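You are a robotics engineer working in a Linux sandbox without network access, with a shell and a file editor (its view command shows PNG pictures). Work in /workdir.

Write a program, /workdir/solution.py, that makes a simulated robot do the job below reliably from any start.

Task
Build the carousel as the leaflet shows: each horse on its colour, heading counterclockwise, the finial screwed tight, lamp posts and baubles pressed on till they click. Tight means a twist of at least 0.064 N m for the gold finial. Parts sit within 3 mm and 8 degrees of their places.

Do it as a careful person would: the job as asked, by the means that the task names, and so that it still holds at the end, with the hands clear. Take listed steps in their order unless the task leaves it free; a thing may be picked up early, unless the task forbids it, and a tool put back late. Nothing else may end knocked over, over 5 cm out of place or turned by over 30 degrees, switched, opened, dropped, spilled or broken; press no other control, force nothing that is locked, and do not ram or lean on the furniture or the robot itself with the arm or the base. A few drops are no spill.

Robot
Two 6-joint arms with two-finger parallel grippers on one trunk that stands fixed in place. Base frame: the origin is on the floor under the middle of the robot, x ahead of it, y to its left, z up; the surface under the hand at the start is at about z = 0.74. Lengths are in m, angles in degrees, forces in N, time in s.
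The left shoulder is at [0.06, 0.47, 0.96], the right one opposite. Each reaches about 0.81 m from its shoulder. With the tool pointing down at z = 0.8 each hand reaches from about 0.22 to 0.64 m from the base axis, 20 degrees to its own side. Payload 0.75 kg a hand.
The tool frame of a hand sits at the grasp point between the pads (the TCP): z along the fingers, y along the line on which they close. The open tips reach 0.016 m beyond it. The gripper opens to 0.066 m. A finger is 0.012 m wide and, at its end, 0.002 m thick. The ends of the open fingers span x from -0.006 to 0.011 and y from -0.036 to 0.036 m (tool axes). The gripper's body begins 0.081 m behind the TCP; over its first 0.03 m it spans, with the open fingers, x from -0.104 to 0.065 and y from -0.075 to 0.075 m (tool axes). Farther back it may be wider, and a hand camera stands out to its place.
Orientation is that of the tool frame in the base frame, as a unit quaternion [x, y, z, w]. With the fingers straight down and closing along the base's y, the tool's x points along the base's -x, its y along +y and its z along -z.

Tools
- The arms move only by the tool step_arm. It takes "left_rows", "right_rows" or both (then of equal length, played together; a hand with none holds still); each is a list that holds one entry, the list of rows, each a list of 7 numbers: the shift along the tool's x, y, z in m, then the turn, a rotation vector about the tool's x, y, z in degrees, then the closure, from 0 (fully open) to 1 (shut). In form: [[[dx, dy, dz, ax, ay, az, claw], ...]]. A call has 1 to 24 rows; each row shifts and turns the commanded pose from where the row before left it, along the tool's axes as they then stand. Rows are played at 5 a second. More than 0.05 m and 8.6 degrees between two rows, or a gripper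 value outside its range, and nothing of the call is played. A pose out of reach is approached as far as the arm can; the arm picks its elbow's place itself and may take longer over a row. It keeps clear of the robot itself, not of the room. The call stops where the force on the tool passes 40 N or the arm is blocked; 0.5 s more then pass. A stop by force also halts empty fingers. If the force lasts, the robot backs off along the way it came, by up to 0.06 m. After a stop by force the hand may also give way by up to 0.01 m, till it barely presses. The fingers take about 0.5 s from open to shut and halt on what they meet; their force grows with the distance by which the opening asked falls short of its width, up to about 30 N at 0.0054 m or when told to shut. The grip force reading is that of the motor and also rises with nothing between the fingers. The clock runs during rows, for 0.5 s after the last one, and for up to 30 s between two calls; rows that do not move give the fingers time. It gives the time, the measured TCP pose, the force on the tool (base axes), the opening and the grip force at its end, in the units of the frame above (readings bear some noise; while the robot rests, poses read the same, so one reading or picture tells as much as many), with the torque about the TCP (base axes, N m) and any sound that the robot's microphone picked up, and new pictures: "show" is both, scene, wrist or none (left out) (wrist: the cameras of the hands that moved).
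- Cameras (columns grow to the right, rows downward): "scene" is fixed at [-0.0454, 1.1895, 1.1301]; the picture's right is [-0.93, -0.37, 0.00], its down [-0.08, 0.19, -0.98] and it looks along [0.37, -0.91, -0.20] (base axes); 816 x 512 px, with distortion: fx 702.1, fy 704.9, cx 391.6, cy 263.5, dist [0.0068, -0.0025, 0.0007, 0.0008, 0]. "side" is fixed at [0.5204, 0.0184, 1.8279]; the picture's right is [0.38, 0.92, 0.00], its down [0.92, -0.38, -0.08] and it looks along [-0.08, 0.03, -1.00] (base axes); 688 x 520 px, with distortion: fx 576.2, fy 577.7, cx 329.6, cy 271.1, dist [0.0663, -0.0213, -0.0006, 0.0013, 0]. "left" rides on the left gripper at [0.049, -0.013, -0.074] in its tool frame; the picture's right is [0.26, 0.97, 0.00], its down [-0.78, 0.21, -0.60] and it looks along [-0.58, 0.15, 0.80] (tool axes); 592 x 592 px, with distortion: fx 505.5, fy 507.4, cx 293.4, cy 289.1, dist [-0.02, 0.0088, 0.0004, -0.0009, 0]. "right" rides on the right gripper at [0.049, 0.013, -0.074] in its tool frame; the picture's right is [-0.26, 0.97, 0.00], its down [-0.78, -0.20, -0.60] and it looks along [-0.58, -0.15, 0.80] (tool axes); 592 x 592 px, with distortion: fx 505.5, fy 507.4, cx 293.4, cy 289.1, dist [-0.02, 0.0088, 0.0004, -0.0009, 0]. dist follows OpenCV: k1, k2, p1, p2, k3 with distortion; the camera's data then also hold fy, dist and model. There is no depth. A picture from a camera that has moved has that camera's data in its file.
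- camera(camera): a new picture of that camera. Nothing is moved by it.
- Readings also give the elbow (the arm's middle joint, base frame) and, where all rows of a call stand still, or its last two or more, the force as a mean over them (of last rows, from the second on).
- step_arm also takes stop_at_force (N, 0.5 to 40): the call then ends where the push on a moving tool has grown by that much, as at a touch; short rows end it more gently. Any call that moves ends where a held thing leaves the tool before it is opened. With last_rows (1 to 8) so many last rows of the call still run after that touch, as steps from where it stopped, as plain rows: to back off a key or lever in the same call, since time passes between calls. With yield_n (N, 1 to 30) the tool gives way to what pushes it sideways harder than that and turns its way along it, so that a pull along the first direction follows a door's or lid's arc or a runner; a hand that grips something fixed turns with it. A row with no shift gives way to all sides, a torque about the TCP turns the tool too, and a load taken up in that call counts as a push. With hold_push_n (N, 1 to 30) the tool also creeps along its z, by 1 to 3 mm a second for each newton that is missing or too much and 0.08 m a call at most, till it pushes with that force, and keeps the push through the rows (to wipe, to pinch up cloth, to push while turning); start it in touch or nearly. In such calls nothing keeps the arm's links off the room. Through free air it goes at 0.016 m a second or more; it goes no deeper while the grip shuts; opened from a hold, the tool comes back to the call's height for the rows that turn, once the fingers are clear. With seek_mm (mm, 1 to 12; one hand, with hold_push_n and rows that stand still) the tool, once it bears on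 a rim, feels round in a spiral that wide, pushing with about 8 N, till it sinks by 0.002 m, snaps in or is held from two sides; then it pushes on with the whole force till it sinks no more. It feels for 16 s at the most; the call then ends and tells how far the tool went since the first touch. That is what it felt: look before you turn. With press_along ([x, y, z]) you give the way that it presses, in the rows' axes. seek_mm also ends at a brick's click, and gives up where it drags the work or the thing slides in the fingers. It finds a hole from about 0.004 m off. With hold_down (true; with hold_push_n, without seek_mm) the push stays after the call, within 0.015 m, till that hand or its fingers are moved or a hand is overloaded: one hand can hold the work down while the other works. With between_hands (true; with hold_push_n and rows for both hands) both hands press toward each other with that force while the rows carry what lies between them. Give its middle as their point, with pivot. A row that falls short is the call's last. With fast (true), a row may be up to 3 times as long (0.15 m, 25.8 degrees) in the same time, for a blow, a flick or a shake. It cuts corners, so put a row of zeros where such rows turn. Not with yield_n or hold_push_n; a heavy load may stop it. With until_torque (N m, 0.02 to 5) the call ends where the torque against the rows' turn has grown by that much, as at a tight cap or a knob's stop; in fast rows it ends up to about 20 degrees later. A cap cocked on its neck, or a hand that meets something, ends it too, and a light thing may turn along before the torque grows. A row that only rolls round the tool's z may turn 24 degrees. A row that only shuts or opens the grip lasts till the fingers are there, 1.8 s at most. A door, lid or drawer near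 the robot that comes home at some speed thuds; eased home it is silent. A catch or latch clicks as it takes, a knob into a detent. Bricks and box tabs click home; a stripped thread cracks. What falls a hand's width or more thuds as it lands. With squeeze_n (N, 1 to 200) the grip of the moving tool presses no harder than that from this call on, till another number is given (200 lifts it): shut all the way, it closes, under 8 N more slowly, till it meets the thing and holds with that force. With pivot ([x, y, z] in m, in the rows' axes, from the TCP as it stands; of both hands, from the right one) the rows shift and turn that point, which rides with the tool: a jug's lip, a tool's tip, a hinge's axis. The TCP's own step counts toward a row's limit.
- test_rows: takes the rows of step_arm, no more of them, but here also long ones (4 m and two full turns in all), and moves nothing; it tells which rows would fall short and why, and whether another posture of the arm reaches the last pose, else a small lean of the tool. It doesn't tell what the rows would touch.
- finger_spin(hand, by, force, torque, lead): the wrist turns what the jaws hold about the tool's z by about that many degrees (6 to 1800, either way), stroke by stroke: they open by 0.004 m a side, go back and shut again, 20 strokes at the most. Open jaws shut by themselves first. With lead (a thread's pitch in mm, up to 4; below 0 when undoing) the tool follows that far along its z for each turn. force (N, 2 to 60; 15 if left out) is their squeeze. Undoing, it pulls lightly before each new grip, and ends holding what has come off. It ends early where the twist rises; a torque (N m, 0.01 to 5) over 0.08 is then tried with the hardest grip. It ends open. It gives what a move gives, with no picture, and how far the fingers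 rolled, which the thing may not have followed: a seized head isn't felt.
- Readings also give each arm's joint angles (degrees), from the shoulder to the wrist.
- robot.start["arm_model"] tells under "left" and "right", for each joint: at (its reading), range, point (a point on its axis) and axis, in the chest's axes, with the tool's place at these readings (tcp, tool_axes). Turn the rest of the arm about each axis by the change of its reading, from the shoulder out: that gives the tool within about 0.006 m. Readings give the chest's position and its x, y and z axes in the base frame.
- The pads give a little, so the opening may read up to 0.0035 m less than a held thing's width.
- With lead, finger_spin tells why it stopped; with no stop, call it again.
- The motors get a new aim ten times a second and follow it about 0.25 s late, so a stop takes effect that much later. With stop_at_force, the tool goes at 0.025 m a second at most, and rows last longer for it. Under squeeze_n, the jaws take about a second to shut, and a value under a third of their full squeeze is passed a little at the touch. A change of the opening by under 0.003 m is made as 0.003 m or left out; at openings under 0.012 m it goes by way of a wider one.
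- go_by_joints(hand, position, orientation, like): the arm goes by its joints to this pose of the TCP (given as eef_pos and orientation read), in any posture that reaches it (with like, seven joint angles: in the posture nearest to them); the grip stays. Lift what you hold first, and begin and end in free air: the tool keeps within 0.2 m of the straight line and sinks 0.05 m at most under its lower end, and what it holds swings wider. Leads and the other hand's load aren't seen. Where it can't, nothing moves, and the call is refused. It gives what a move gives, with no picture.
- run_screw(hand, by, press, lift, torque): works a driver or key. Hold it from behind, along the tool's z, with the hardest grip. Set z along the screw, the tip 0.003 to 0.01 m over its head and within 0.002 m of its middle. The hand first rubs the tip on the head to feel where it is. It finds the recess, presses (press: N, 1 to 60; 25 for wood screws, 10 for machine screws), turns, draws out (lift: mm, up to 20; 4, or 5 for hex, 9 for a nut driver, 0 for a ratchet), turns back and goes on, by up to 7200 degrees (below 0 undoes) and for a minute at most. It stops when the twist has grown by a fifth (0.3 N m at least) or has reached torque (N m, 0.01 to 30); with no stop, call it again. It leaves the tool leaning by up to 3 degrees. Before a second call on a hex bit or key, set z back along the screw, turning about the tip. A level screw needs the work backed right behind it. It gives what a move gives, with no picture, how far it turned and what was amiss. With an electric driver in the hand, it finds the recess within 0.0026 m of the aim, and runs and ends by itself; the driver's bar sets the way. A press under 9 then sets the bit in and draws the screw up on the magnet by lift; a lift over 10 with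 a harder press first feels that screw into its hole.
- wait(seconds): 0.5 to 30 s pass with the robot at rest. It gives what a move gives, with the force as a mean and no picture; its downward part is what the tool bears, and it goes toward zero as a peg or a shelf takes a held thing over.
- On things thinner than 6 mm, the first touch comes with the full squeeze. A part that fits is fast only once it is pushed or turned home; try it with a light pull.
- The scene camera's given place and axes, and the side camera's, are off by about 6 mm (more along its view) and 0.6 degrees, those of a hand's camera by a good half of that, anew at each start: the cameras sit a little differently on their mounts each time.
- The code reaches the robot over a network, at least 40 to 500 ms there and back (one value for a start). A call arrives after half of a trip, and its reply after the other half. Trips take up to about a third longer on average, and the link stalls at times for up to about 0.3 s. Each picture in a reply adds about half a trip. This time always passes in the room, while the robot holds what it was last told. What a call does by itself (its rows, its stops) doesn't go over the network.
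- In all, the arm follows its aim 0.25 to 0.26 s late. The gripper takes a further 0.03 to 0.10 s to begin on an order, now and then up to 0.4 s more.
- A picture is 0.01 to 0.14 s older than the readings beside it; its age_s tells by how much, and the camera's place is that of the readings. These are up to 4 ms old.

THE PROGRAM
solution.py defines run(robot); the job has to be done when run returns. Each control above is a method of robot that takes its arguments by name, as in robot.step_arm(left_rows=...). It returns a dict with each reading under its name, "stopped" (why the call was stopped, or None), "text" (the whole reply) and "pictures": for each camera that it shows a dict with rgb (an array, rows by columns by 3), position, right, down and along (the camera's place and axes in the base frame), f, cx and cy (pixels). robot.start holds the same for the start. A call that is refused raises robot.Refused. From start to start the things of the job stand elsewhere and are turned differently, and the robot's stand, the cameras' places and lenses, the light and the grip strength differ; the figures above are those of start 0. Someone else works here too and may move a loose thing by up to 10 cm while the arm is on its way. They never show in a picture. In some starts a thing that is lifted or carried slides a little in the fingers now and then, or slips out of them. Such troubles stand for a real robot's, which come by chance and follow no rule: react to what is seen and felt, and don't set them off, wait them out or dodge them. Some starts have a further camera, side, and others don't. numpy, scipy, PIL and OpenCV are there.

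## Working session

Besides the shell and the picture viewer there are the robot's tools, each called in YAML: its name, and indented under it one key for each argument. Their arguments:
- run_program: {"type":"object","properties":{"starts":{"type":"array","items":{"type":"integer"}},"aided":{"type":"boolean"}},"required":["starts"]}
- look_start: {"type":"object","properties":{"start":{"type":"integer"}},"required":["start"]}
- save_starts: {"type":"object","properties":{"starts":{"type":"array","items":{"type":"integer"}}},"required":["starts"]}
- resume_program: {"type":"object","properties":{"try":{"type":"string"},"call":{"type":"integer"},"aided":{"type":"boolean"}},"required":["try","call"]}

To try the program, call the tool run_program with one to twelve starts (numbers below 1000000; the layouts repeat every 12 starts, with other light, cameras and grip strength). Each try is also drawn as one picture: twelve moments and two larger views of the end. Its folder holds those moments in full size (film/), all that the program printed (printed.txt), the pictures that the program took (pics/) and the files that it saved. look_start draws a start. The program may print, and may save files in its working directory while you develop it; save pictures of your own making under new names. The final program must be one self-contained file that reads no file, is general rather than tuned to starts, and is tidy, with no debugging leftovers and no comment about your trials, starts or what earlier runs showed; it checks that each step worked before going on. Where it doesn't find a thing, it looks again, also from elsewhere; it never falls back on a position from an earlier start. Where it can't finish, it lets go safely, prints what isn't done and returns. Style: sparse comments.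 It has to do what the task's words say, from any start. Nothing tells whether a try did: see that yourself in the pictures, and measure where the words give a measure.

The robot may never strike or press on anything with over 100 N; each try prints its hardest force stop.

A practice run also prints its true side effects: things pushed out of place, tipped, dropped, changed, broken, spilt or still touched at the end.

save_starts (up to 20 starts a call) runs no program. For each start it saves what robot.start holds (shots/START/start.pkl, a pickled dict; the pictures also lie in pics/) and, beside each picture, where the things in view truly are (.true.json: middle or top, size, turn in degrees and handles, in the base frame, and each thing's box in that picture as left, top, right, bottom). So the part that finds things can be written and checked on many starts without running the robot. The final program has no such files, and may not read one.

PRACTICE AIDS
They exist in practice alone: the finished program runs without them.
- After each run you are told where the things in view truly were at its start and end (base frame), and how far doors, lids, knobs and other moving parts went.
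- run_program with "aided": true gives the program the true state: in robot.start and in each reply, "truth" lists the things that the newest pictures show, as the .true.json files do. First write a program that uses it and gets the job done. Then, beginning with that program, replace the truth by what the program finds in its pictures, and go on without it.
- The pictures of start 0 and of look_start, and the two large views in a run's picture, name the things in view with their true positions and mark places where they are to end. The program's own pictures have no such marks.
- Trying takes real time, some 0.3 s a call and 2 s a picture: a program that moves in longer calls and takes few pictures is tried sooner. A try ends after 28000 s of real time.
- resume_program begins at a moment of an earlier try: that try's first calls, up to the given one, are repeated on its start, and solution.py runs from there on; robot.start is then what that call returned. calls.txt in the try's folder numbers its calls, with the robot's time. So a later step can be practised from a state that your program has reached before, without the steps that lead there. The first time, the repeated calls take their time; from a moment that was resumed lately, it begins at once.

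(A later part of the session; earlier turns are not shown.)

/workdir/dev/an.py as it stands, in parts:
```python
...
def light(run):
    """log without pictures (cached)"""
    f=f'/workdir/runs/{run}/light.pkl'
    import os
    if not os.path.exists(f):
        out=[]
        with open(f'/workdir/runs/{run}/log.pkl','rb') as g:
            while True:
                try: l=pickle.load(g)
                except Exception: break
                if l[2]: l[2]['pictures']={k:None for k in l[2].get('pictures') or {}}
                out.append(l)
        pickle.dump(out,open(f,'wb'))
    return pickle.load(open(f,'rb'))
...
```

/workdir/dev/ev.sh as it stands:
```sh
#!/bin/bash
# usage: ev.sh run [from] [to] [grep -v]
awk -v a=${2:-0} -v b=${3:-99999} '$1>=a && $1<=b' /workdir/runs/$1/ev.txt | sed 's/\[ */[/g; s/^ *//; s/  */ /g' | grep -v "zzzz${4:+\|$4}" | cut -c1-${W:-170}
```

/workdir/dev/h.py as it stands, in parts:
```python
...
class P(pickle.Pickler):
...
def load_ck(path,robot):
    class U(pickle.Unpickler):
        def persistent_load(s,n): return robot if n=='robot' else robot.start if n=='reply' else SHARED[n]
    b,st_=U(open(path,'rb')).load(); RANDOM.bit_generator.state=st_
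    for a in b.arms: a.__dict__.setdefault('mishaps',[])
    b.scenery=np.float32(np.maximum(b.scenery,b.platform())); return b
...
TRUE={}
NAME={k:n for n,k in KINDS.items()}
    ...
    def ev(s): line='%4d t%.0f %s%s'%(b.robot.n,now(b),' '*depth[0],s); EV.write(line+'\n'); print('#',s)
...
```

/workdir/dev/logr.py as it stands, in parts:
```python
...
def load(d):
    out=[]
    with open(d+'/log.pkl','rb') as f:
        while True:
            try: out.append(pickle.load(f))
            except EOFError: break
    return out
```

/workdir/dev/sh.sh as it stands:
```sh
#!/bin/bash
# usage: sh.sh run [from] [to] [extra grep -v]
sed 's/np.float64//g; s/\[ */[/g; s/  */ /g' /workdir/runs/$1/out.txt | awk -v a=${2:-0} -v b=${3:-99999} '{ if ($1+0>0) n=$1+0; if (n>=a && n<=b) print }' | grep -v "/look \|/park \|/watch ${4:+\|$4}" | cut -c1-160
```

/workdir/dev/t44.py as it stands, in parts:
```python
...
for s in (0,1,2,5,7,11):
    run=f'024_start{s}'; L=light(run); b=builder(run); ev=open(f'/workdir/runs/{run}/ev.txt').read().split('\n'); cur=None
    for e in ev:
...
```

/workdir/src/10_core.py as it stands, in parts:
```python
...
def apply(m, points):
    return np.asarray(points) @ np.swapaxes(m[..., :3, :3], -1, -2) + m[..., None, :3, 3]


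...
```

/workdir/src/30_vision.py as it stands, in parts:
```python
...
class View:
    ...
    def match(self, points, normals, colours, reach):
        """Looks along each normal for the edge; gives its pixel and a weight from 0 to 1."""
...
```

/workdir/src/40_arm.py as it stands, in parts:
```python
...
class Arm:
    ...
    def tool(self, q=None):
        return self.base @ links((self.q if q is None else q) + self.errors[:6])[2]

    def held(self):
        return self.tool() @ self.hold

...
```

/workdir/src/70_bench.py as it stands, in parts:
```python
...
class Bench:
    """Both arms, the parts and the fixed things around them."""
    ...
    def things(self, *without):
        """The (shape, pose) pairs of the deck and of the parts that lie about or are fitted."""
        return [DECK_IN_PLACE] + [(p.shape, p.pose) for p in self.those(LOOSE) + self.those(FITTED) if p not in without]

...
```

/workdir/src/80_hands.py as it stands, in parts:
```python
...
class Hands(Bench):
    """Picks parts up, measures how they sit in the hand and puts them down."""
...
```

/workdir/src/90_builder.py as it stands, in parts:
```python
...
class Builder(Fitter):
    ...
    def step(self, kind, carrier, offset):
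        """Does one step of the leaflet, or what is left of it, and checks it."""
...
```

```bash
cd /workdir; grep -h "press ->" runs/03[12]_*/ev.txt | awk '{print $3,$4,$5}' | sort | uniq -c; for d in runs/03[12]_*; do echo -n "${d#runs/}: "; grep -E "press ->|thumb " $d/ev.txt | sed -E 's/.*thumb.*/T/; s/.*clicks\+([0-9]) z-floor ([-0-9.]+) F\[ *([-0-9.]+) +([-0-9.]+) +([-0-9.]+) *\]/\1:\5/' | tr '\n' ' '; echo; done; bash dev/sh.sh 032_start122 378 400 refine | cut -c1-200
```

```text
      4 press -> clicks+0
    183 press -> clicks+1
031_start108: 1:19. 1:17. 1:18. 1:18. 
031_start109: 1:22. 1:17. 1:19. 1:17. 1:8. 1:9. 1:9. 1:9. 
031_start110: 1:19. 1:22. 1:18. 1:17. 1:8. 1:11. 1:12. 1:8. 
031_start111: 1:16. 1:22. 1:20. 1:17. 1:10. 1:11. 0:22. T 1:20. 1:12. 
031_start112: 1:14. 1:16. 1:21. 1:14. 1:18. 1:11. 1:11. 1:8. 
031_start113: 1:24. 1:21. 1:26. 1:19. 1:7. 1:9. 1:12. 1:14. 
031_start114: 1:15. 1:15. 1:20. 1:22. 0:20. T 1:11. 1:11. 1:8. 1:13. 
031_start115: 1:15. 1:16. 1:16. 1:20. 1:7. 1:12. 1:9. 1:10. 
031_start116: 1:20. 1:15. 1:23. 1:16. 1:11. 1:11. 1:12. 1:14. 
031_start117: 1:18. 1:20. 1:18. 1:20. 1:11. 1:10. 1:11. 1:13. 
031_start118: 1:20. 1:16. 1:16. 1:19. 1:12. 1:11. 1:12. 1:14. 
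031_start119: 1:14. 1:20. 1:19. 1:21. 1:11. 1:7. 1:10. 1:13. 
032_start120: 0:20. T 1:16. 1:14. 1:18. 1:15. 1:10. 1:8. 1:5. 1:10. 
032_start121: 1:20. 1:18. 1:21. 1:21. 1:9. 1:10. 1:12. 1:4. 
032_start122: 1:18. 1:12. 1:14. 
032_start123: 1:17. 1:22. 1:19. 1:16. 1:12. 1:10. 1:11. 1:12. 
032_start124: 1:19. 1:16. 1:16. 1:16. 1:11. 1:15. 1:12. 1:8. 
032_start125: 1:16. 1:13. 1:15. 1:17. 1:11. 1:13. 1:9. 1:12. 
032_start126: 1:22. 1:23. 1:20. 1:18. 1:6. 1:9. 1:10. 1:8. 
032_start127: 1:20. 1:16. 1:20. 1:20. 1:8. 1:11. 1:10. 1:12. 
032_start128: 1:21. 1:17. 1:20. 1:20. 0:26. 1:7. 1:9. 1:28. 1:12. 
032_start129: 1:15. 1:22. 1:23. 1:19. 1:10. 1:9. 1:11. 1:17. 
032_start130: 1:18. 1:15. 1:16. 1:19. 1:10. 1:10. 1:10. 1:10. 
032_start131: 1:21. 1:22. 1:21. 1:20. 1:11. 1:8. 1:12. 1:10. 
378 t701 land/n3 r op12.6 g33 F[-5. -12. 2.] part [-47.6 -46.9 8. ] tilt [-0.1 -0.1]
379 t703 land/n3 r op12.6 g33 F[-6. -12. 2.] part [-46.5 -46.2 9. ] tilt [-0. -0.1]
380 t706 land/n3 r op12.6 g33 F[-5. -10. 3.] part [-45. -47. 5.8] tilt [-0.2 -0.4]
381 t708 land/n3 r op12.6 g33 F[-5. -13. 2.] part [-46.6 -46.9 2.6] tilt [0. -0.1]
# peck -> True (0.4,0.1,2.6)
382 t709 look/n3 l op65.6 g0 F[-15. 7. -1.] tool [26.2 6.6 103.6]
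383 t710 sink/n3 r op12.6 g33 F[-8. -14. 4.] part [-45.9 -45.5 1.5] tilt [0. -0.1]
384 t711 sink/n3 r op12.6 g33 F[0. -0. 5.] part [-45. -45. 1.3] tilt [-0.2 -0.3]
# sink -> True (1.6,1.9,1.3)
385 t714 cross/n3 l op65.6 g0 F[7. -0. 1.] tool [-188.2 374.1 260.4]
386 t715 press/n3 r op12.6 g33 F[-0. -0. 10.] part [-43.7 -44.3 0.8] tilt [-0.6 -0.2]
387 t716 press/n3 r op12.6 g34 F[-2. -8. 13.] part [-43.4 -44.4 0.3] tilt [-0.4 -0.1]
388 t717 press/n3 r op12.6 g33 F[5. 7. 16.] part [-42.2 -43.9 0.3] tilt [-1. -0.1]
389 t718 press/n3 r op12.6 g33 F[-5. -9. 21.] part [-42.3 -44.2 0.1] tilt [-1. -0.]
390 t719 press/n3 r op12.6 g33 F[4. 6. 23.] part [-42.2 -44. -0.1] tilt [-1.1 -0.1]
391 t720 press/n3 r op12.6 g33 F[4. 7. 26.] part [-42.3 -44.3 -0.9] tilt [-1.2 -0. ]
392 t722 press/n3 r op12.6 g33 F[-3. -7. 30.] part [-43.3 -44.8 -2.1] tilt [-1. -0.]
393 t723 press/n3 r op3.8 g33 F[0. 1. -0.] part [-50.7 -49.2 -21.7] tilt [0.3 1.4] STOP stopped in row 2 (right hand): the force on the tool passed its limit at
# HEARD snap
# STOPPED press/n3 stopped in row 2 (right hand): the force on the tool passed its limit at 40 N (the readings are from after the stop); the commanded pose is n
# TROUBLE the right arm was stopped @ persist step set_in press play take_stock
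Trouble: the right arm was stopped.
# recover 
394 t724 lift/n3 r op3.8 g33 F[7. 13. -16.] part [-52.2 -51.7 -8.4] tilt [0.9 2. ] {'stops so far': '1, the hardest at 40 N'}
# set_aside right
# put_down (-34.5,-398.0,-50.0) tilt0 ()
395 t726 hover/n3 r op3.8 g33 F[2. 2. -0.] part [-57.8 -60.1 -10.3] tilt [2.7 4.6] STOP stopped in row 3 (right hand): the force on the tool passed its limit at
# STOPPED hover/n3 stopped in row 3 (right hand): the force on the tool passed its limit at 40 N (the readings are from after the stop); the commanded pose is n
# TROUBLE the right arm was stopped @ hover move travel glide play take_stock
Trouble: the right arm was stopped.
# recover 
396 t727 lift/n3 r op3.8 g33 F[4. 7. -12.] part [-58.7 -60.6 8. ] tilt [2.8 4.6] {'stops so far': '2, the hardest at 40 N'}
# set_aside right
# put_down (-34.5,-398.0,-50.0) tilt0 ()
397 t728 hover/n3 r op3.6 g33 F[7. 13. -17.] part [-61. -63.6 7.9] tilt [3.5 5.8] {'stops so far': '2, the hardest at 40 N'}
398 t730 cross/n3 r op3.2 g33 F[-8. -15. -2.] part [-60.7 -85. -5.7] tilt [4.8 7.9] STOP stopped (right hand): the force on the tool passed its limit at 43 N (t
# STOPPED cross/n3 stopped (right hand): the force on the tool passed its limit at 43 N (the readings are from after the stop); the commanded pose is now the me
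# TROUBLE the right arm was stopped @ move travel cross swing_far swing take_stock
Trouble: the right arm was stopped.
# recover 
399 t731 lift/n3 r op3.2 g33 F[0. 2. -12.] part [-61.7 -77.7 22.2] tilt [4.3 6.8] {'stops so far': '3, the hardest at 43 N'}
# set_aside right
# put_down (-34.5,-398.0,-50.0) tilt0 ()
400 t733 cross/n3 r op0.0 g25 F[-9. -10. 1.] part [-48. -87.4 45.4] tilt [5.5 -3.2] STOP stopped (right hand): the held thing left the tool; the commanded pose 
# STOPPED cross/n3 stopped (right hand): the held thing left the tool; the commanded pose is now the measured one
# TROUBLE the lamp post slipped out of the hand @ move travel cross swing_far swing take_stock
Trouble: the lamp post slipped out of the hand.
# recover 
```

```bash
cd /workdir/dev; cat > t91.py <<'E'
import glob,re,numpy as np
rows=[]
for f in sorted(glob.glob('/workdir/runs/03[12]_*/out.txt')):
    cur=[];kind=None;first=None
    for l in open(f):
        m=re.match(r'# step \d+ (\w+)',l)
        if m: kind=m[1]
        m=re.match(r'\d+ t\d+ (\w+)/n3 . op([\d.]+) g(\d+) F\[(.*?)\] part \[(.*?)\]',l)
        if m:
            v=(np.array(m[4].split(),float),np.array(m[5].split(),float),int(m[3]))
            if m[1]=='land': first=v[1]
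            if m[1]=='sink': z0=v[1][2]
            if m[1]=='press': cur.append(v)
        if l.startswith('# press ->') and cur:
            rows.append((kind,len(cur),cur[-1][0][2],np.linalg.norm((cur[-2 if len(cur)>1 else -1][1]-first)[:2]),cur[-2 if len(cur)>1 else -1][1][2]-z0,cur[-1][1][2]-z0,float(l.split('z-floor')[1].split()[0])-5,cur[-1][2],'+1' in l)); cur=[]
for k in('post','bauble'):
    R=np.array([r[1:] for r in rows if r[0]==k],float)
    print(k,len(R))
    for n in sorted(set(R[:,0])):
        S=R[R[:,0]==n]; print(' steps',n,'n',len(S),'F',S[:,1].mean().round(1),'drift',S[:,2].mean().round(1),S[:,2].max().round(1),'dz before',S[:,3].mean().round(1),S[:,3].min().round(1),'dz after',S[:,4].mean().round(1),S[:,4].min().round(1),'z-goal',S[:,5].min().round(1),'grip',S[:,6].min(),'ok',S[:,7].mean().round(2))
E
python3 t91.py; W=170 bash ev.sh 032_start128 1135 1215 | head -40
```

```text
post 95
 steps 2.0 n 22 F 15.6 drift 1.7 4.3 dz before -0.4 -0.8 dz after -1.5 -2.1 z-goal -1.4 grip 25.0 ok 1.0
 steps 3.0 n 33 F 18.4 drift 2.1 3.6 dz before -0.5 -1.2 dz after -1.7 -2.4 z-goal -2.1 grip 24.0 ok 1.0
 steps 4.0 n 29 F 20.0 drift 2.2 3.6 dz before -0.9 -3.8 dz after -2.1 -4.6 z-goal -2.7 grip 24.0 ok 1.0
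 steps 5.0 n 9 F 20.2 drift 1.7 4.6 dz before -1.1 -4.5 dz after -2.7 -8.2 z-goal -5.5 grip 27.0 ok 0.89
 steps 6.0 n 1 F 14.0 drift 1.7 1.7 dz before -1.2 -1.2 dz after -13.6 -13.6 z-goal -13.0 grip 26.0 ok 1.0
 steps 7.0 n 1 F 21.0 drift 3.3 3.3 dz before -4.5 -4.5 dz after -15.1 -15.1 z-goal -14.5 grip 27.0 ok 1.0
bauble 89
 steps 1.0 n 47 F 9.4 drift 3.5 5.4 dz before -2.4 -4.4 dz after -2.4 -4.4 z-goal -5.0 grip 24.0 ok 1.0
 steps 2.0 n 28 F 11.5 drift 3.9 6.1 dz before -2.0 -3.7 dz after -2.8 -4.7 z-goal -5.4 grip 24.0 ok 1.0
 steps 3.0 n 9 F 11.9 drift 3.3 5.6 dz before -2.4 -4.6 dz after -3.4 -5.2 z-goal -4.6 grip 25.0 ok 1.0
 steps 4.0 n 1 F 12.0 drift 2.4 2.4 dz before -1.8 -1.8 dz after -2.7 -2.7 z-goal -3.6 grip 33.0 ok 1.0
 steps 5.0 n 1 F 22.0 drift 4.4 4.4 dz before -6.4 -6.4 dz after -6.8 -6.8 z-goal -5.3 grip 33.0 ok 0.0
 steps 6.0 n 1 F 20.0 drift 6.1 6.1 dz before -2.3 -2.3 dz after -2.9 -2.9 z-goal -5.1 grip 25.0 ok 0.0
 steps 7.0 n 1 F 28.0 drift 4.9 4.9 dz before -3.6 -3.6 dz after -4.7 -4.7 z-goal -5.3 grip 33.0 ok 1.0
 steps 14.0 n 1 F 26.0 drift 3.4 3.4 dz before -6.1 -6.1 dz after -6.1 -6.1 z-goal -4.7 grip 33.0 ok 0.0
1135 t1795 line_up -> az -57 lean 24 roll 0 camover [true-(1.4,-0.5,-3.0) tilt179 yaw-121 vs tilt4 yaw122]
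1142 t1810 peck -> True (-1.1,-1.3,1.4)
1145 t1813 sink -> True (-0.6,-0.6,1.3)
1160 t1830 press -> clicks+0 z-floor 0.3 F[-9. 9. 26.]
1162 t1832 HEARD thud
1168 t1841 TROUBLE the bauble is not in its place @ build persist step inspect
1168 t1841 recover 
1170 t1843 find bauble
1180 t1858 TROUBLE the bauble is not where it was @ build persist find sight
1180 t1858 seek -> missing 
1180 t1858 step 12 bauble ck=1857.5 cpu179 wall2618 mem475
1180 t1858 grasp bauble (-172.5,97.0,-41.7) l az -150 lean 35 roll 0 camunder op27
1182 t1863 sight -> (-171.5,100.3,-42.6) [true-(0.7,-0.2,0.7) tilt86 yaw134 vs tilt82 yaw-8]
1188 t1873 feel_hold -> op14.3 [true-(1.1,0.1,1.1) tilt86 yaw133 vs tilt85 yaw-25]
1198 t1887 line_up -> az -94 lean 50 roll 0 camover [true-(0.3,-0.8,1.2) tilt1 yaw70 vs tilt0 yaw-100]
1205 t1900 peck -> True (0.1,1.0,0.0)
1208 t1903 sink -> True (1.1,-0.8,0.4)
1211 t1908 HEARD snap
1211 t1908 press -> clicks+1 z-floor 1.4 F[2. -0. 7.]
1214 t1911 step 13 bauble ck=1911.1 cpu182 wall2691 mem475
1214 t1911 grasp bauble (68.4,289.2,-30.9) l az 91 lean 9 roll -7 camunder op27
```

```bash
cd /workdir; cp -r src src_bak13; cat dev/logr.py; cat dev/x.py | head -80; cat dev/lib.py; cat dev/stub_full.py; cat dev/sub.py
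```

```text
import pickle,time
class Log:
    def __init__(s,robot):
        s._r=robot; s.Refused=robot.Refused; s.start=robot.start; s._f=open('log.pkl','wb'); s.n=0
        pickle.dump(('start',{},robot.start,time.time()),s._f); s._f.flush()
    def __getattr__(s,name):
        f=getattr(s._r,name)
        def g(**k):
            s.n+=1
            try: r=f(**k)
            except s.Refused as e: pickle.dump(("refused",k,None,time.time()),s._f); print("REFUSED",name,str(e)[:160]); raise
            pickle.dump((name,k,r,time.time()),s._f); s._f.flush(); return r
        return g
def load(d):
    out=[]
    with open(d+'/log.pkl','rb') as f:
        while True:
            try: out.append(pickle.load(f))
            except EOFError: break
    return out
from known import *
from logr import Log
Y0={0:.1,2:.1,7:.1,1:-.1,3:-.1,10:-.1,11:-.1}
def which(robot):
    keys=json.load(open('/workdir/dev/keys.json'))
    return int(min(keys,key=lambda k:norm(np.array(keys[k])-robot.start['left_eef_pos'])))
def setup(robot,cls):
    sys.stdout=open('out.txt','w',buffering=1)
    s=which(robot); b=fill(cls(Log(robot)),s); b.O=np.array([.525,Y0.get(s,0),.79]); hook(b); return b
def callers(skip=('play','rest','glide','swing','swing_far','travel','move','<lambda>','<genexpr>','<listcomp>','note','n2','r2')):
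    f=sys._getframe(1); out=[]
    while f and len(out)<2:
        if f.f_code.co_name not in skip: out.append(f.f_code.co_name)
        f=f.f_back
    return '/'.join(out[::-1])
def hook(b):
    import lib
    note,ref=Arm.note,lib.refine
    def n2(arm,reply):
        note(arm,reply); st(b,arm,callers())
    Arm.note=n2
    def r2(kind,start,views,things,*a,**k):
        pose,q=ref(kind,start,views,things,*a,**k); who=callers()
        if 'search' not in who:
            g=gap(start,pose); print('    refine',who,kind.name,'q%.2f'%q,np.round(pose[:3,3]/MM,1),'tilt',np.round(pose[:2,2]/DEG,1),'change',np.round(g[:3]/MM,1),np.round(g[3:]/DEG,1),[round(getattr(v,'met',0),2) for v in views])
            cv2.imwrite('o%04d.jpg'%b.robot.n,np.hstack([overlay(v,[(kind.shape,pose)],size=360,pad=30) for v in views[:3]]))
        return pose,q
    lib.refine=r2
def truth(b,arm,name,near):
    T=[t for t in arm.reply.get('truth') or [] if t['name']==name]
    if not T: return None
    t=min(T,key=lambda t:norm(np.array(t['centre'])-b.O-near)); return (np.array(t['centre'])-b.O)/MM,t['tilt'],t['yaw']
def st(b,arm,tag):
    r=arm.reply; s='%3d t%.0f %s %s op%.1f g%.0f F%s'%(b.robot.n,r['time_s'],tag,arm.side[0],arm.opening/MM,r[arm.side+'_grip_force'],np.round(arm.wrench[:3],0))
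    if arm.part:
        p=arm.tool()@arm.hold; s+=' part %s tilt %s'%(np.round(p[:3,3]/MM,1),np.round(p[:2,2]/DEG,1))
    else: s+=' tool %s'%np.round(arm.tool()[:3,3]/MM,1)
    if r['stopped']: s+=' STOP '+str(r['stopped'])
    extra=[k for k in r if r[k] is not None and not k.startswith(('left','right','chest')) and k not in('time_s','stopped','text','pictures','truth')]
    if extra: s+=' '+str({k:r[k] for k in extra})
    print(s)
def desc(tool): 
    z=tool[:3,2]; return 'az %d lean %d roll %d cam%s'%(np.arctan2(z[1],z[0])/DEG,np.arccos(-z[2])/DEG,np.arcsin(tool[2,1])/DEG,'over' if tool[2,0]>0 else 'under')
def checkpoint(b,tag):
    S=dict(layout=b.layout,O=b.O,parts=[(p.pose,p.fitted) for p in b.parts],arms=[(a.aim,a.bias,a.claw,a.hold,a.part and b.parts.index(a.part),a.run) for a in b.arms],n=b.robot.n)
    pickle.dump(S,open(f'/workdir/dev/ck_{b.layout}_{tag}.pkl','wb')); print('CHECKPOINT',tag,b.robot.n)
def restore(robot,cls,s,tag):
    sys.stdout=open('out.txt','w',buffering=1)
    S=pickle.load(open(f'/workdir/dev/ck_{s}_{tag}.pkl','rb')); b=offline(s,cls); b.robot=Log(robot); b.O=S['O']; b.robot.n=S['n']
    for p,c in zip(b.parts,S['parts']): p.pose,p.fitted=c
    for a,c in zip(b.arms,S['arms']):
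        a.robot=b.robot; a.note(robot.start); a.aim,a.bias,a.claw,a.hold,i,a.run=c; a.command=links(a.aim)[2]; a.part=None if i is None else b.parts[i]
    hook(b); return b
import glob,sys,pickle,json,time
sys.path.insert(0,'/workdir'); sys.path.insert(0,'/workdir/dev')
from mont import mont
from logr import load
for _f in sorted(glob.glob('/workdir/src/[0-9]*.py')): exec(compile(open(_f).read(),_f,'exec'))
np.set_printoptions(suppress=True,linewidth=200,precision=2)
COLS=[(200,160,100),(120,120,120),(255,200,0),(255,255,255),(150,0,255),(0,200,160),(255,90,150),(0,0,0),(200,200,200),(0,0,255),(60,30,0)]
def labelimg(v): return np.uint8(COLS)[ODDS[:PALE].argmax(0)[v.shades]]
def overlay(v,items,others=(),size=400,crop=True,reach=3,rot=True,pad=12):
    P=[]
    for sh,po in items:
        p,n,c=v.outline(sh,po,others,3)
        if len(p): f,w=v.match(p,n,c,reach); P.append((v.project(p),f,w))
    if not P: return np.zeros((size,size,3),np.uint8)
    uv,f,w=(np.concatenate(a) for a in zip(*P))
    if crop: c=(uv.min(0)+uv.max(0))/2; r=(uv.max(0)-uv.min(0)).max()/2+pad
    else: c=(v.size-1)/2; r=v.size.max()/2
    s=size/2/r*(-1 if rot else 1); A=np.array([[s,0,size/2-s*c[0]],[0,s,size/2-s*c[1]]])
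    im=cv2.warpAffine(v.rgb,A,(size,size),flags=cv2.INTER_CUBIC)[...,::-1].copy()
    for a,b,ww in zip(uv,f,w):
        good=ww>.3 and norm(a-b)<1.2
        cv2.circle(im,tuple(np.round((A@[*a,1])*16).astype(int)),16,(0,255,0) if good else (0,0,255),-1,cv2.LINE_AA,4)
    return im
import sys
sys.path.insert(0,'/workdir/dev')
from h import *
def run(robot): go(robot,cap=12,wall=12000)
def sub(f,a,b,n=1):
    p=f'/workdir/src/{f}'+'.py'*(f[-3:]!='.py'); s=open(p).read()
    assert s.count(a)>=1,(f,a)
    if n==1: assert s.count(a)==1,(f,a,s.count(a))
    open(p,'w').write(s.replace(a,b))
def cut(f,a,b,new):
    p=f'/workdir/src/{f}'+'.py'*(f[-3:]!='.py'); s=open(p).read()
    i=s.index(a); j=s.index(b,i) if b else len(s)
    open(p,'w').write(s[:i]+new+s[j:])
```

```bash
cd /workdir/dev; sed -i "s#^for _f in sorted(glob.glob('/workdir/src/\[0-9\]\*.py')): exec(compile(open(_f).read(),_f,'exec'))#import os\nfor _f in sorted(glob.glob('/workdir/%s/[0-9]*.py'%os.environ.get('SRC','src'))): exec(compile(open(_f).read(),_f,'exec'))#" lib.py; head -7 lib.py
cat > rp.py <<'E'
"""replays a run's logged replies through the code that made it (SRC=src_bakNN), from a step's checkpoint"""
from an import *
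class End(BaseException): pass
class Replay(Log):
    class Refused(Exception): pass
    def __init__(s,run,n):
        s.f=open(f'/workdir/runs/{run}/log.pkl','rb')
        for i in range(n+1):
            l=pickle.load(s.f)
            if l[2]: s.start=l[2]
        s.n=n
    def __getattr__(s,name):
        def g(**k):
            try: l=pickle.load(s.f)
            except EOFError: raise End('eof')
            s.n+=1
            if l[0]=='refused': raise s.Refused()
            if l[0]!=name or set(l[1])!=set(k): raise End('diverged at %d'%s.n)
            if l[2].get('truth') and l[2].get('pictures'): TRUE['last']=l[2]['truth']
            return l[2]
        return g
def steps(run):
    return [(int(m[1]),int(m[2]),float(m[3])) for m in (re.match(r' *(\d+) t\d+ +step (\d+) \w+ ck=([\d.]+)',l) for l in open(f'/workdir/runs/{run}/ev.txt')) if m]
def replay(run,which):
    for n,i,t in steps(run):
        if i in which:
            r=Replay(run,n); b=load_ck('/workdir/runs/%s/ck_%06.1f.pkl'%(run,t),r); b.run_=run
            try: b.step(*STEPS[i])
            except End as e: print(run,i,e)
            except Trouble as e: pass
E
cat > t92.py <<'E'
from rp import *
import copy
OUT=open('/workdir/dev/held_%s.pkl'%sys.argv[1],'wb')
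def slim(v):
    w=copy.copy(v); w.arm=None; return w
def dump(tag,s,part,views,**k):
    c=apply(k['pose'],[mid(NAME[part.kind])])[0]; T=[t for t in TRUE.get('last',[]) if t['name']==NAME[part.kind]]
    t=min(T,key=lambda t:norm(np.array(t['centre'])-s.O-c)) if T else None
    P(OUT).dump(dict(tag=tag,run=s.run_,n=s.robot.n,kind=part.kind,views=[slim(v) for v in views],things=s.things(part),true=t and (np.array(t['centre'])-s.O,t['tilt'],t['yaw']),**k))
f=Hands.refit_hold
def g(s,arm,views,fit):
    dump(sys._getframe(1).f_code.co_name,s,arm.part,views,pose=arm.held(),tool=arm.tool(),opening=arm.opening); return f(s,arm,views,fit)
Hands.refit_hold=g
f2=Bench.sight
def g2(s,part,views,*a):
    dump('sight',s,part,views,pose=part.pose); return f2(s,part,views,*a)
Bench.sight=g2
for st_ in sys.argv[2:]: replay('032_start'+st_,range(11,16))
E
export SRC=src_bak13; (python3 t92.py a 120 121 123 124 125 126 & python3 t92.py b 127 128 129 130 131; wait) 2>&1 | tail; ls -la held_*; df -h /workdir | tail -1; cat ../src/30_vision.py
```

```text
import glob,sys,pickle,json,time
sys.path.insert(0,'/workdir'); sys.path.insert(0,'/workdir/dev')
from mont import mont
from logr import load
import os
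for _f in sorted(glob.glob('/workdir/%s/[0-9]*.py'%os.environ.get('SRC','src'))): exec(compile(open(_f).read(),_f,'exec'))
np.set_printoptions(suppress=True,linewidth=200,precision=2)
-rw-r--r-- 1 agent agent 411975724 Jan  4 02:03 held_a.pkl
-rw-r--r-- 1 agent agent 448303008 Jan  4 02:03 held_b.pkl
/dev/vda        252G   15G   67G  18% /

# ---------------------------------------------------------------- pictures

# Colour and its share, then middle and spread of log(r/g), log(b/g) and log brightness, with the tray as neutral grey.
SHADES = np.array([
    (WOOD, 0.75, 0.15, -0.28, 0.58, 0.03, 0.035, 0.12),
    (WOOD, 0.25, 0.17, -0.31, 0.25, 0.03, 0.04, 0.3),
    (GREY, 0.8, 0, 0, 0.03, 0.025, 0.025, 0.15),
    (GREY, 0.2, 0.02, -0.02, -0.3, 0.03, 0.035, 0.2),
    (GOLD, 0.12, 0.12, -0.55, 0.6, 0.08, 0.15, 0.15),
    (GOLD, 0.55, 0.29, -0.8, 0.2, 0.05, 0.12, 0.3),
    (GOLD, 0.33, 0.4, -1, 0.05, 0.07, 0.18, 0.3),
    (WHITE, 0.35, 0.04, -0.16, 0.62, 0.03, 0.04, 0.15),
    (WHITE, 0.4, 0.01, -0.05, 0.65, 0.03, 0.04, 0.13),
    (WHITE, 0.25, 0.08, -0.16, 0.2, 0.05, 0.06, 0.25),
    (PURPLE, 1, 0.31, 0.55, 0.2, 0.06, 0.1, 0.35),
    (TEAL, 1, -0.7, -0.1, 0.1, 0.25, 0.05, 0.35),
    (PINK, 1, 0.62, 0.2, 0.45, 0.1, 0.08, 0.3),
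    (BLACK, 1, 0.08, -0.11, -0.95, 0.06, 0.06, 0.3),
])
WOOD_TINT = np.array([0.56, 0.4, 0.12])
HUE_BINS, LIGHT_BINS = 0.25 * np.sinh(np.linspace(-2.7, 2, 70)), np.linspace(-1.8, 1, 26)


def colour_odds():
    """The odds of each colour for every bin of the three features."""
    features = combos(HUE_BINS, HUE_BINS, LIGHT_BINS).T
    odds = np.zeros((HOLE + 1, len(features)), np.float32)
    for colour, share, *row in SHADES:
        off = (((features - row[:3]) / row[3:]) ** 2).sum(1)
        odds[int(colour)] += share * (1 + off / 8) ** -5.5 / np.prod(row[3:])
    odds[OTHER] += 0.5
    odds /= odds.sum(0)
    odds[PALE] = odds[WHITE] + odds[GREY]
    return odds


ODDS = colour_odds()


def cast(origin, rays, scene):
    """For each ray: distance, colour and index of the first of the scene's (shape, pose) pairs that it meets."""
    far = np.full(len(rays), np.inf)
    colour, which = np.full(len(rays), -1), np.full(len(rays), -1)
    for index, (shape, pose) in enumerate(scene):
        eye, own = (origin - pose[:3, 3]) @ pose[:3, :3], rays @ pose[:3, :3]
        near = np.flatnonzero(norm(np.cross(own, shape.middle - eye), axis=1) < shape.radius)
        corners = shape.corners - eye
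        front = (corners[:, 0] * shape.normals).sum(1) < -1e-9
        if not len(near) or not front.any():
            continue
        a, b, c = corners[front].transpose(1, 0, 2)
        volume = (a * np.cross(b, c)).sum(1, keepdims=True)
        u, v, w = (np.float32(own[near]) @ np.float32(np.cross(p, q) / volume).T for p, q in ((b, c), (c, a), (a, b)))
        closeness = np.where(np.minimum(np.minimum(u, v), w) >= -1e-4, u + v + w, 0)
        first = closeness.argmax(1)
        distance = 1 / (closeness[np.arange(len(near)), first] + 1e-9)
        nearer = distance < np.minimum(far[near], 10)
        hit = near[nearer]
        far[hit], colour[hit], which[hit] = distance[nearer], shape.colours[front][first[nearer]], index
    return far, colour, which


def not_behind(things, eye, points):
    """Those (shape, pose) pairs that are not the background of these points."""
    far, _, which = cast(eye, unit(points - eye), things)
    beyond = np.sign(far - norm(points - eye, axis=1))
    return [thing for index, thing in enumerate(things) if beyond[which == index].sum() < 0.15 * len(points)]


def ground(points):
    """Height of the table, the tray or the deck under these points."""
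    x, y = points[..., 0], points[..., 1]
    on_tray = (x > TRAY_LOW[0]) & (x < TRAY_HIGH[0]) & (y > TRAY_LOW[1]) & (y < TRAY_HIGH[1])
    return np.where(x * x + y * y < DECK_RADIUS ** 2, 0, np.where(on_tray, TRAY_Z, TABLE_Z))


class View:
    """One picture, freed of distortion, with the pose of its camera."""

    def __init__(self, picture):
        self.focal = np.array([picture["f"], picture.get("fy", picture["f"])])
        self.centre = np.array([picture["cx"], picture["cy"]])
        lens = np.array([[self.focal[0], 0, self.centre[0]], [0, self.focal[1], self.centre[1]], [0, 0, 1]])
        self.rgb = cv2.undistort(picture["rgb"], lens, np.array(picture.get("dist", np.zeros(5)), float))
        self.size = np.array(self.rgb.shape[1::-1])
        u, _, vt = np.linalg.svd(np.c_[picture["right"], picture["down"], picture["along"]])
        self.read = frame(u @ vt, picture["position"])
        self.pose = self.read
        self.shades = self.covered = None
        self.screens = []

    def project(self, points):
        local = (points - self.pose[:3, 3]) @ self.pose[:3, :3]
        return local[..., :2] / np.maximum(local[..., 2:], 1e-3) * self.focal + self.centre

    def rays(self, pixels):
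        flat = (np.asarray(pixels, float) - self.centre) / self.focal
        return unit(np.concatenate([flat, np.ones(flat.shape[:-1] + (1,))], -1)) @ self.pose[:3, :3].T

    def on_level(self, pixels, z):
        rays = self.rays(pixels)
        return self.pose[:3, 3] + rays * (z - self.pose[2, 3]) / np.minimum(rays[..., 2:], -1e-3)

    def holds(self, pixels, margin=2):
        return ((pixels > margin) & (pixels < self.size - 1 - margin)).all(-1)

    def white_point(self):
        """Log colour of the tray in this picture's light, judged from the tray and table in view."""
        pixels = combos(range(8, self.size[0], 10), range(8, self.size[1], 10)).T.astype(int)
        shade = np.log(self.rgb[pixels[:, 1], pixels[:, 0]] + 6.0)
        points = self.on_level(pixels, TRAY_Z)
        bare = (np.abs(points[:, :2] - (-0.05, 0)) < (0.24, 0.55)).all(1) & (shade.max(1) > 4.2)
        warmth = shade[:, 0] - shade[:, 2]
        tray = bare & (ground(points) == TRAY_Z) & (warmth < 0.25) & (norm(points[:, :2], axis=1) > 0.1)
        table = bare & (ground(points) == TABLE_Z) & (warmth > 0.25) & (shade[:, 0] < np.log(256))
        votes = np.r_[shade[tray], shade[table] - WOOD_TINT]
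        return np.median(votes, 0) if len(votes) > 150 else None

    def features(self, white):
        shade = np.log(cv2.GaussianBlur(np.float32(self.rgb), (0, 0), 0.8) + 6) - np.float32(white)
        return np.dstack([shade[..., 0] - shade[..., 1], shade[..., 2] - shade[..., 1], shade.max(2)])

    def classify(self, white):
        bins = [np.searchsorted((edges[1:] + edges[:-1]) / 2, feature)
                for edges, feature in zip((HUE_BINS, HUE_BINS, LIGHT_BINS), np.moveaxis(self.features(white), 2, 0))]
        self.shades = np.int32((bins[0] * len(HUE_BINS) + bins[1]) * len(LIGHT_BINS) + bins[2])

    def index(self, pixels):
        index = np.clip(pixels + 0.5, 0, self.size - 1).astype(int)
        return index[..., 1], index[..., 0]

    def share(self, pixels, colours):
        """How surely each pixel has the given colour."""
        return ODDS[colours, self.shades[self.index(pixels)]]

    def cover(self, things):
        """Marks where these (shape, pose) pairs and the fingers stand in the picture."""
        self.covered = np.zeros(self.rgb.shape[:2], np.uint8)
        for shape, pose in [*things, *self.screens]:
            corners = apply(pose, shape.corners)
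            facing = ((self.pose[:3, 3] - corners[:, 0]) * (shape.normals @ pose[:3, :3].T)).sum(1) > 0
            ahead = ((corners - self.pose[:3, 3]) @ self.pose[:3, 2]).max(1) > 0.01
            if self.holds(self.project(corners), -200).any():
                for triangle in np.int32(np.clip(self.project(corners[facing & ahead]), -3e4, 3e4)):
                    cv2.fillConvexPoly(self.covered, triangle, 1)
        self.covered = cv2.dilate(self.covered, np.ones((3, 3), np.uint8))

    def shows(self, pixels):
        return self.holds(pixels) & (self.covered[self.index(pixels)] == 0)

    def outline(self, shape, pose, others=(), pitch=5):
        """Points on the visible edges of a shape: place, picture normal and the colours behind and ahead."""
        eye = self.pose[:3, 3]
        facing = (((eye - pose[:3, 3]) @ pose[:3, :3] - shape.corners[:, 0]) * shape.normals).sum(1) > 0
        a, b = facing[shape.sides.T]
        ends = apply(pose, shape.edges[(a != b) | (a & shape.marked)].reshape(-1, 3)).reshape(-1, 2, 3)
        ends = ends[((ends - eye) @ self.pose[:3, 2] > 0.01).any(1)]
        reach = np.maximum(norm(ends.mean(1) - eye, axis=1), 0.03)
        across = norm(np.cross(ends[:, 1] - ends[:, 0], unit(ends.mean(1) - eye)), axis=1)
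        marks = np.r_[0, np.cumsum(across / reach * self.focal[0])]
        along = np.arange(pitch / 2, marks[-1], max(pitch, marks[-1] / 700))
        edge = np.searchsorted(marks, along) - 1
        step = ends[edge, 1] - ends[edge, 0]
        points = ends[edge, 0] + step * ((along - marks[edge]) / np.diff(marks)[edge])[:, None]
        pixels = self.project(points)
        tangents = unit(self.project(points + unit(step) * 1e-4) - pixels)
        normals = tangents[:, ::-1] * (1, -1)
        inside = self.holds(pixels, 5)
        points, pixels, normals = points[inside], pixels[inside], normals[inside]
        scene = [(shape, pose), *others, *self.screens]
        rays = self.rays(np.r_[pixels - 1.2 * normals, pixels + 1.2 * normals])
        far, colour, which = (v.reshape(2, -1) for v in cast(eye, rays, scene))
        depth = norm(points - eye, axis=1)
        own = (which == 0) & (np.abs(far - depth) < 0.004 + 0.012 * depth)
        clear = (far > depth - 0.002) | own
        keep = own.any(0) & clear.all(0) & (colour[0] != colour[1])
        colour = np.where((which == 0) | (colour == colour[::-1]), colour, -1)
        keep &= ((colour >= 0) & (colour != OTHER)).any(0)
        return points[keep], normals[keep], colour[:, keep]

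    def match(self, points, normals, colours, reach):
        """Looks along each normal for the edge; gives its pixel and a weight from 0 to 1."""
        steps = np.arange(-reach - 4, reach + 4.1)
        pixels = self.project(points)
        line = pixels[:, None] + normals[:, None] * steps[:, None]
        aside = normals[:, None, ::-1] * (1, -1)
        profile = np.log(6 + sum(cv2.remap(self.rgb, np.float32(line + k * aside), None, cv2.INTER_LINEAR)
                                 / 3 for k in (-1.2, 0, 1.2)))
        linear = np.exp(profile)
        slope = linear[:, 2:] - linear[:, :-2]
        slope = norm(slope, axis=2) + norm(slope - slope.mean(2, keepdims=True), axis=2)
        strength = slope[:, 3:-3]

        def sides(values):
            n = len(steps) - 8
            return ((values[:, 1:1 + n] + values[:, 2:2 + n]) / 2, (values[:, 6:6 + n] + values[:, 7:7 + n]) / 2)

        fit = np.zeros_like(strength)
        light = sides(profile.mean(2))
        for side, colour in enumerate(colours):
            found = sides(self.share(line, np.maximum(colour, 0)[:, None]))
            contrast = np.where((colour == HOLE)[:, None], np.clip(3 * (light[1 - side] - light[side]), 0, 1),
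                                found[side] * (1 - found[1 - side]))
            fit = np.maximum(fit, contrast * ((colour >= 0) & (colour != OTHER))[:, None])
        dark = np.maximum(*sides(self.share(line, BLACK))) * ~np.isin(colours, (BLACK, HOLE, OTHER)).any(0)[:, None]
        peak = (strength >= slope[:, 2:-4]) & (strength > slope[:, 4:-2]) & self.holds(line[:, 4:-4])
        merit = peak * (0.08 + 0.92 * fit) * (1 - 0.9 * dark) * np.minimum(strength / 25, 1)
        best = (merit * np.sqrt(strength) * np.exp(-0.7 * (steps[4:-4] / reach) ** 2)).argmax(1)
        rows = np.arange(len(points))
        before, top, after = (slope[rows, best + 3 + k] for k in (-1, 0, 1))
        offset = steps[best + 4] + np.clip(0.5 * (before - after) / (before - 2 * top + after - 1e-6), -1, 1)
        return pixels + normals * offset[:, None], merit[rows, best]

    def slopes(self, points, normals, about):
        """How far each point moves along its picture normal per nudge of its body about a point."""
        local = (points - self.pose[:3, 3]) @ self.pose[:3, :3]
        pull = normals * self.focal / local[:, 2:]
        pull = np.c_[pull, -(pull * local[:, :2]).sum(1) / local[:, 2]] @ self.pose[:3, :3].T
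        return np.c_[pull, np.cross(points - about, pull)]

    def evidence(self, shape, pose, others, reach, about, pitch=5):
        """Normal equations for a nudge of the shape, and how many of its edge points were seen and met."""
        points, normals, colours = self.outline(shape, pose, others, pitch)
        if len(points) < 4:
            return np.zeros((0, 6)), np.zeros(0), np.zeros(0)
        found, weight = self.match(points, normals, colours, reach)
        return self.slopes(points, normals, about), ((found - self.project(points)) * normals).sum(1), weight


def solve(slopes, offsets, weights, stiffness, pull, reach):
    """Robust least squares for a nudge; the prior has this stiffness and wants the nudge `pull`."""
    nudge, noise = np.zeros(6), max(0.5, reach / 5)
    for scale in (4, 2.5, 1.5, 1):
        w = weights / (1 + ((offsets - slopes @ nudge) / (noise * scale)) ** 2) ** 2 / noise ** 2 / 4
        firmness = slopes.T @ (w[:, None] * slopes) + stiffness
        nudge = np.linalg.solve(firmness, slopes.T @ (w * offsets) + stiffness @ pull)
    return nudge, firmness


def fit_shape(shape, pose, views, prior, others=(), reaches=(8, 5, 3, 2)):
    """Fits a pose to the edges in the views. prior(pose) gives a stiffness and the nudge that it wants.

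    Returns the pose, the share of edge points that were met, their number, and the pose's stiffness."""
    for reach in reaches:
        about = apply(pose, shape.middle[None])[0]
        slopes, offsets, weights = (np.concatenate(v) for v in zip(*(
            view.evidence(shape, pose, others, reach, about) for view in views)))
        nudge, firmness = solve(slopes, offsets, weights, *prior(pose), reach)
        pose = shift(*about) @ twist(nudge) @ shift(*-about) @ pose
    met = np.minimum(2 * weights, 1) / (1 + ((offsets - slopes @ nudge) / 1.2) ** 4)
    return pose, met.sum() / (len(met) + 3), len(met), firmness
```

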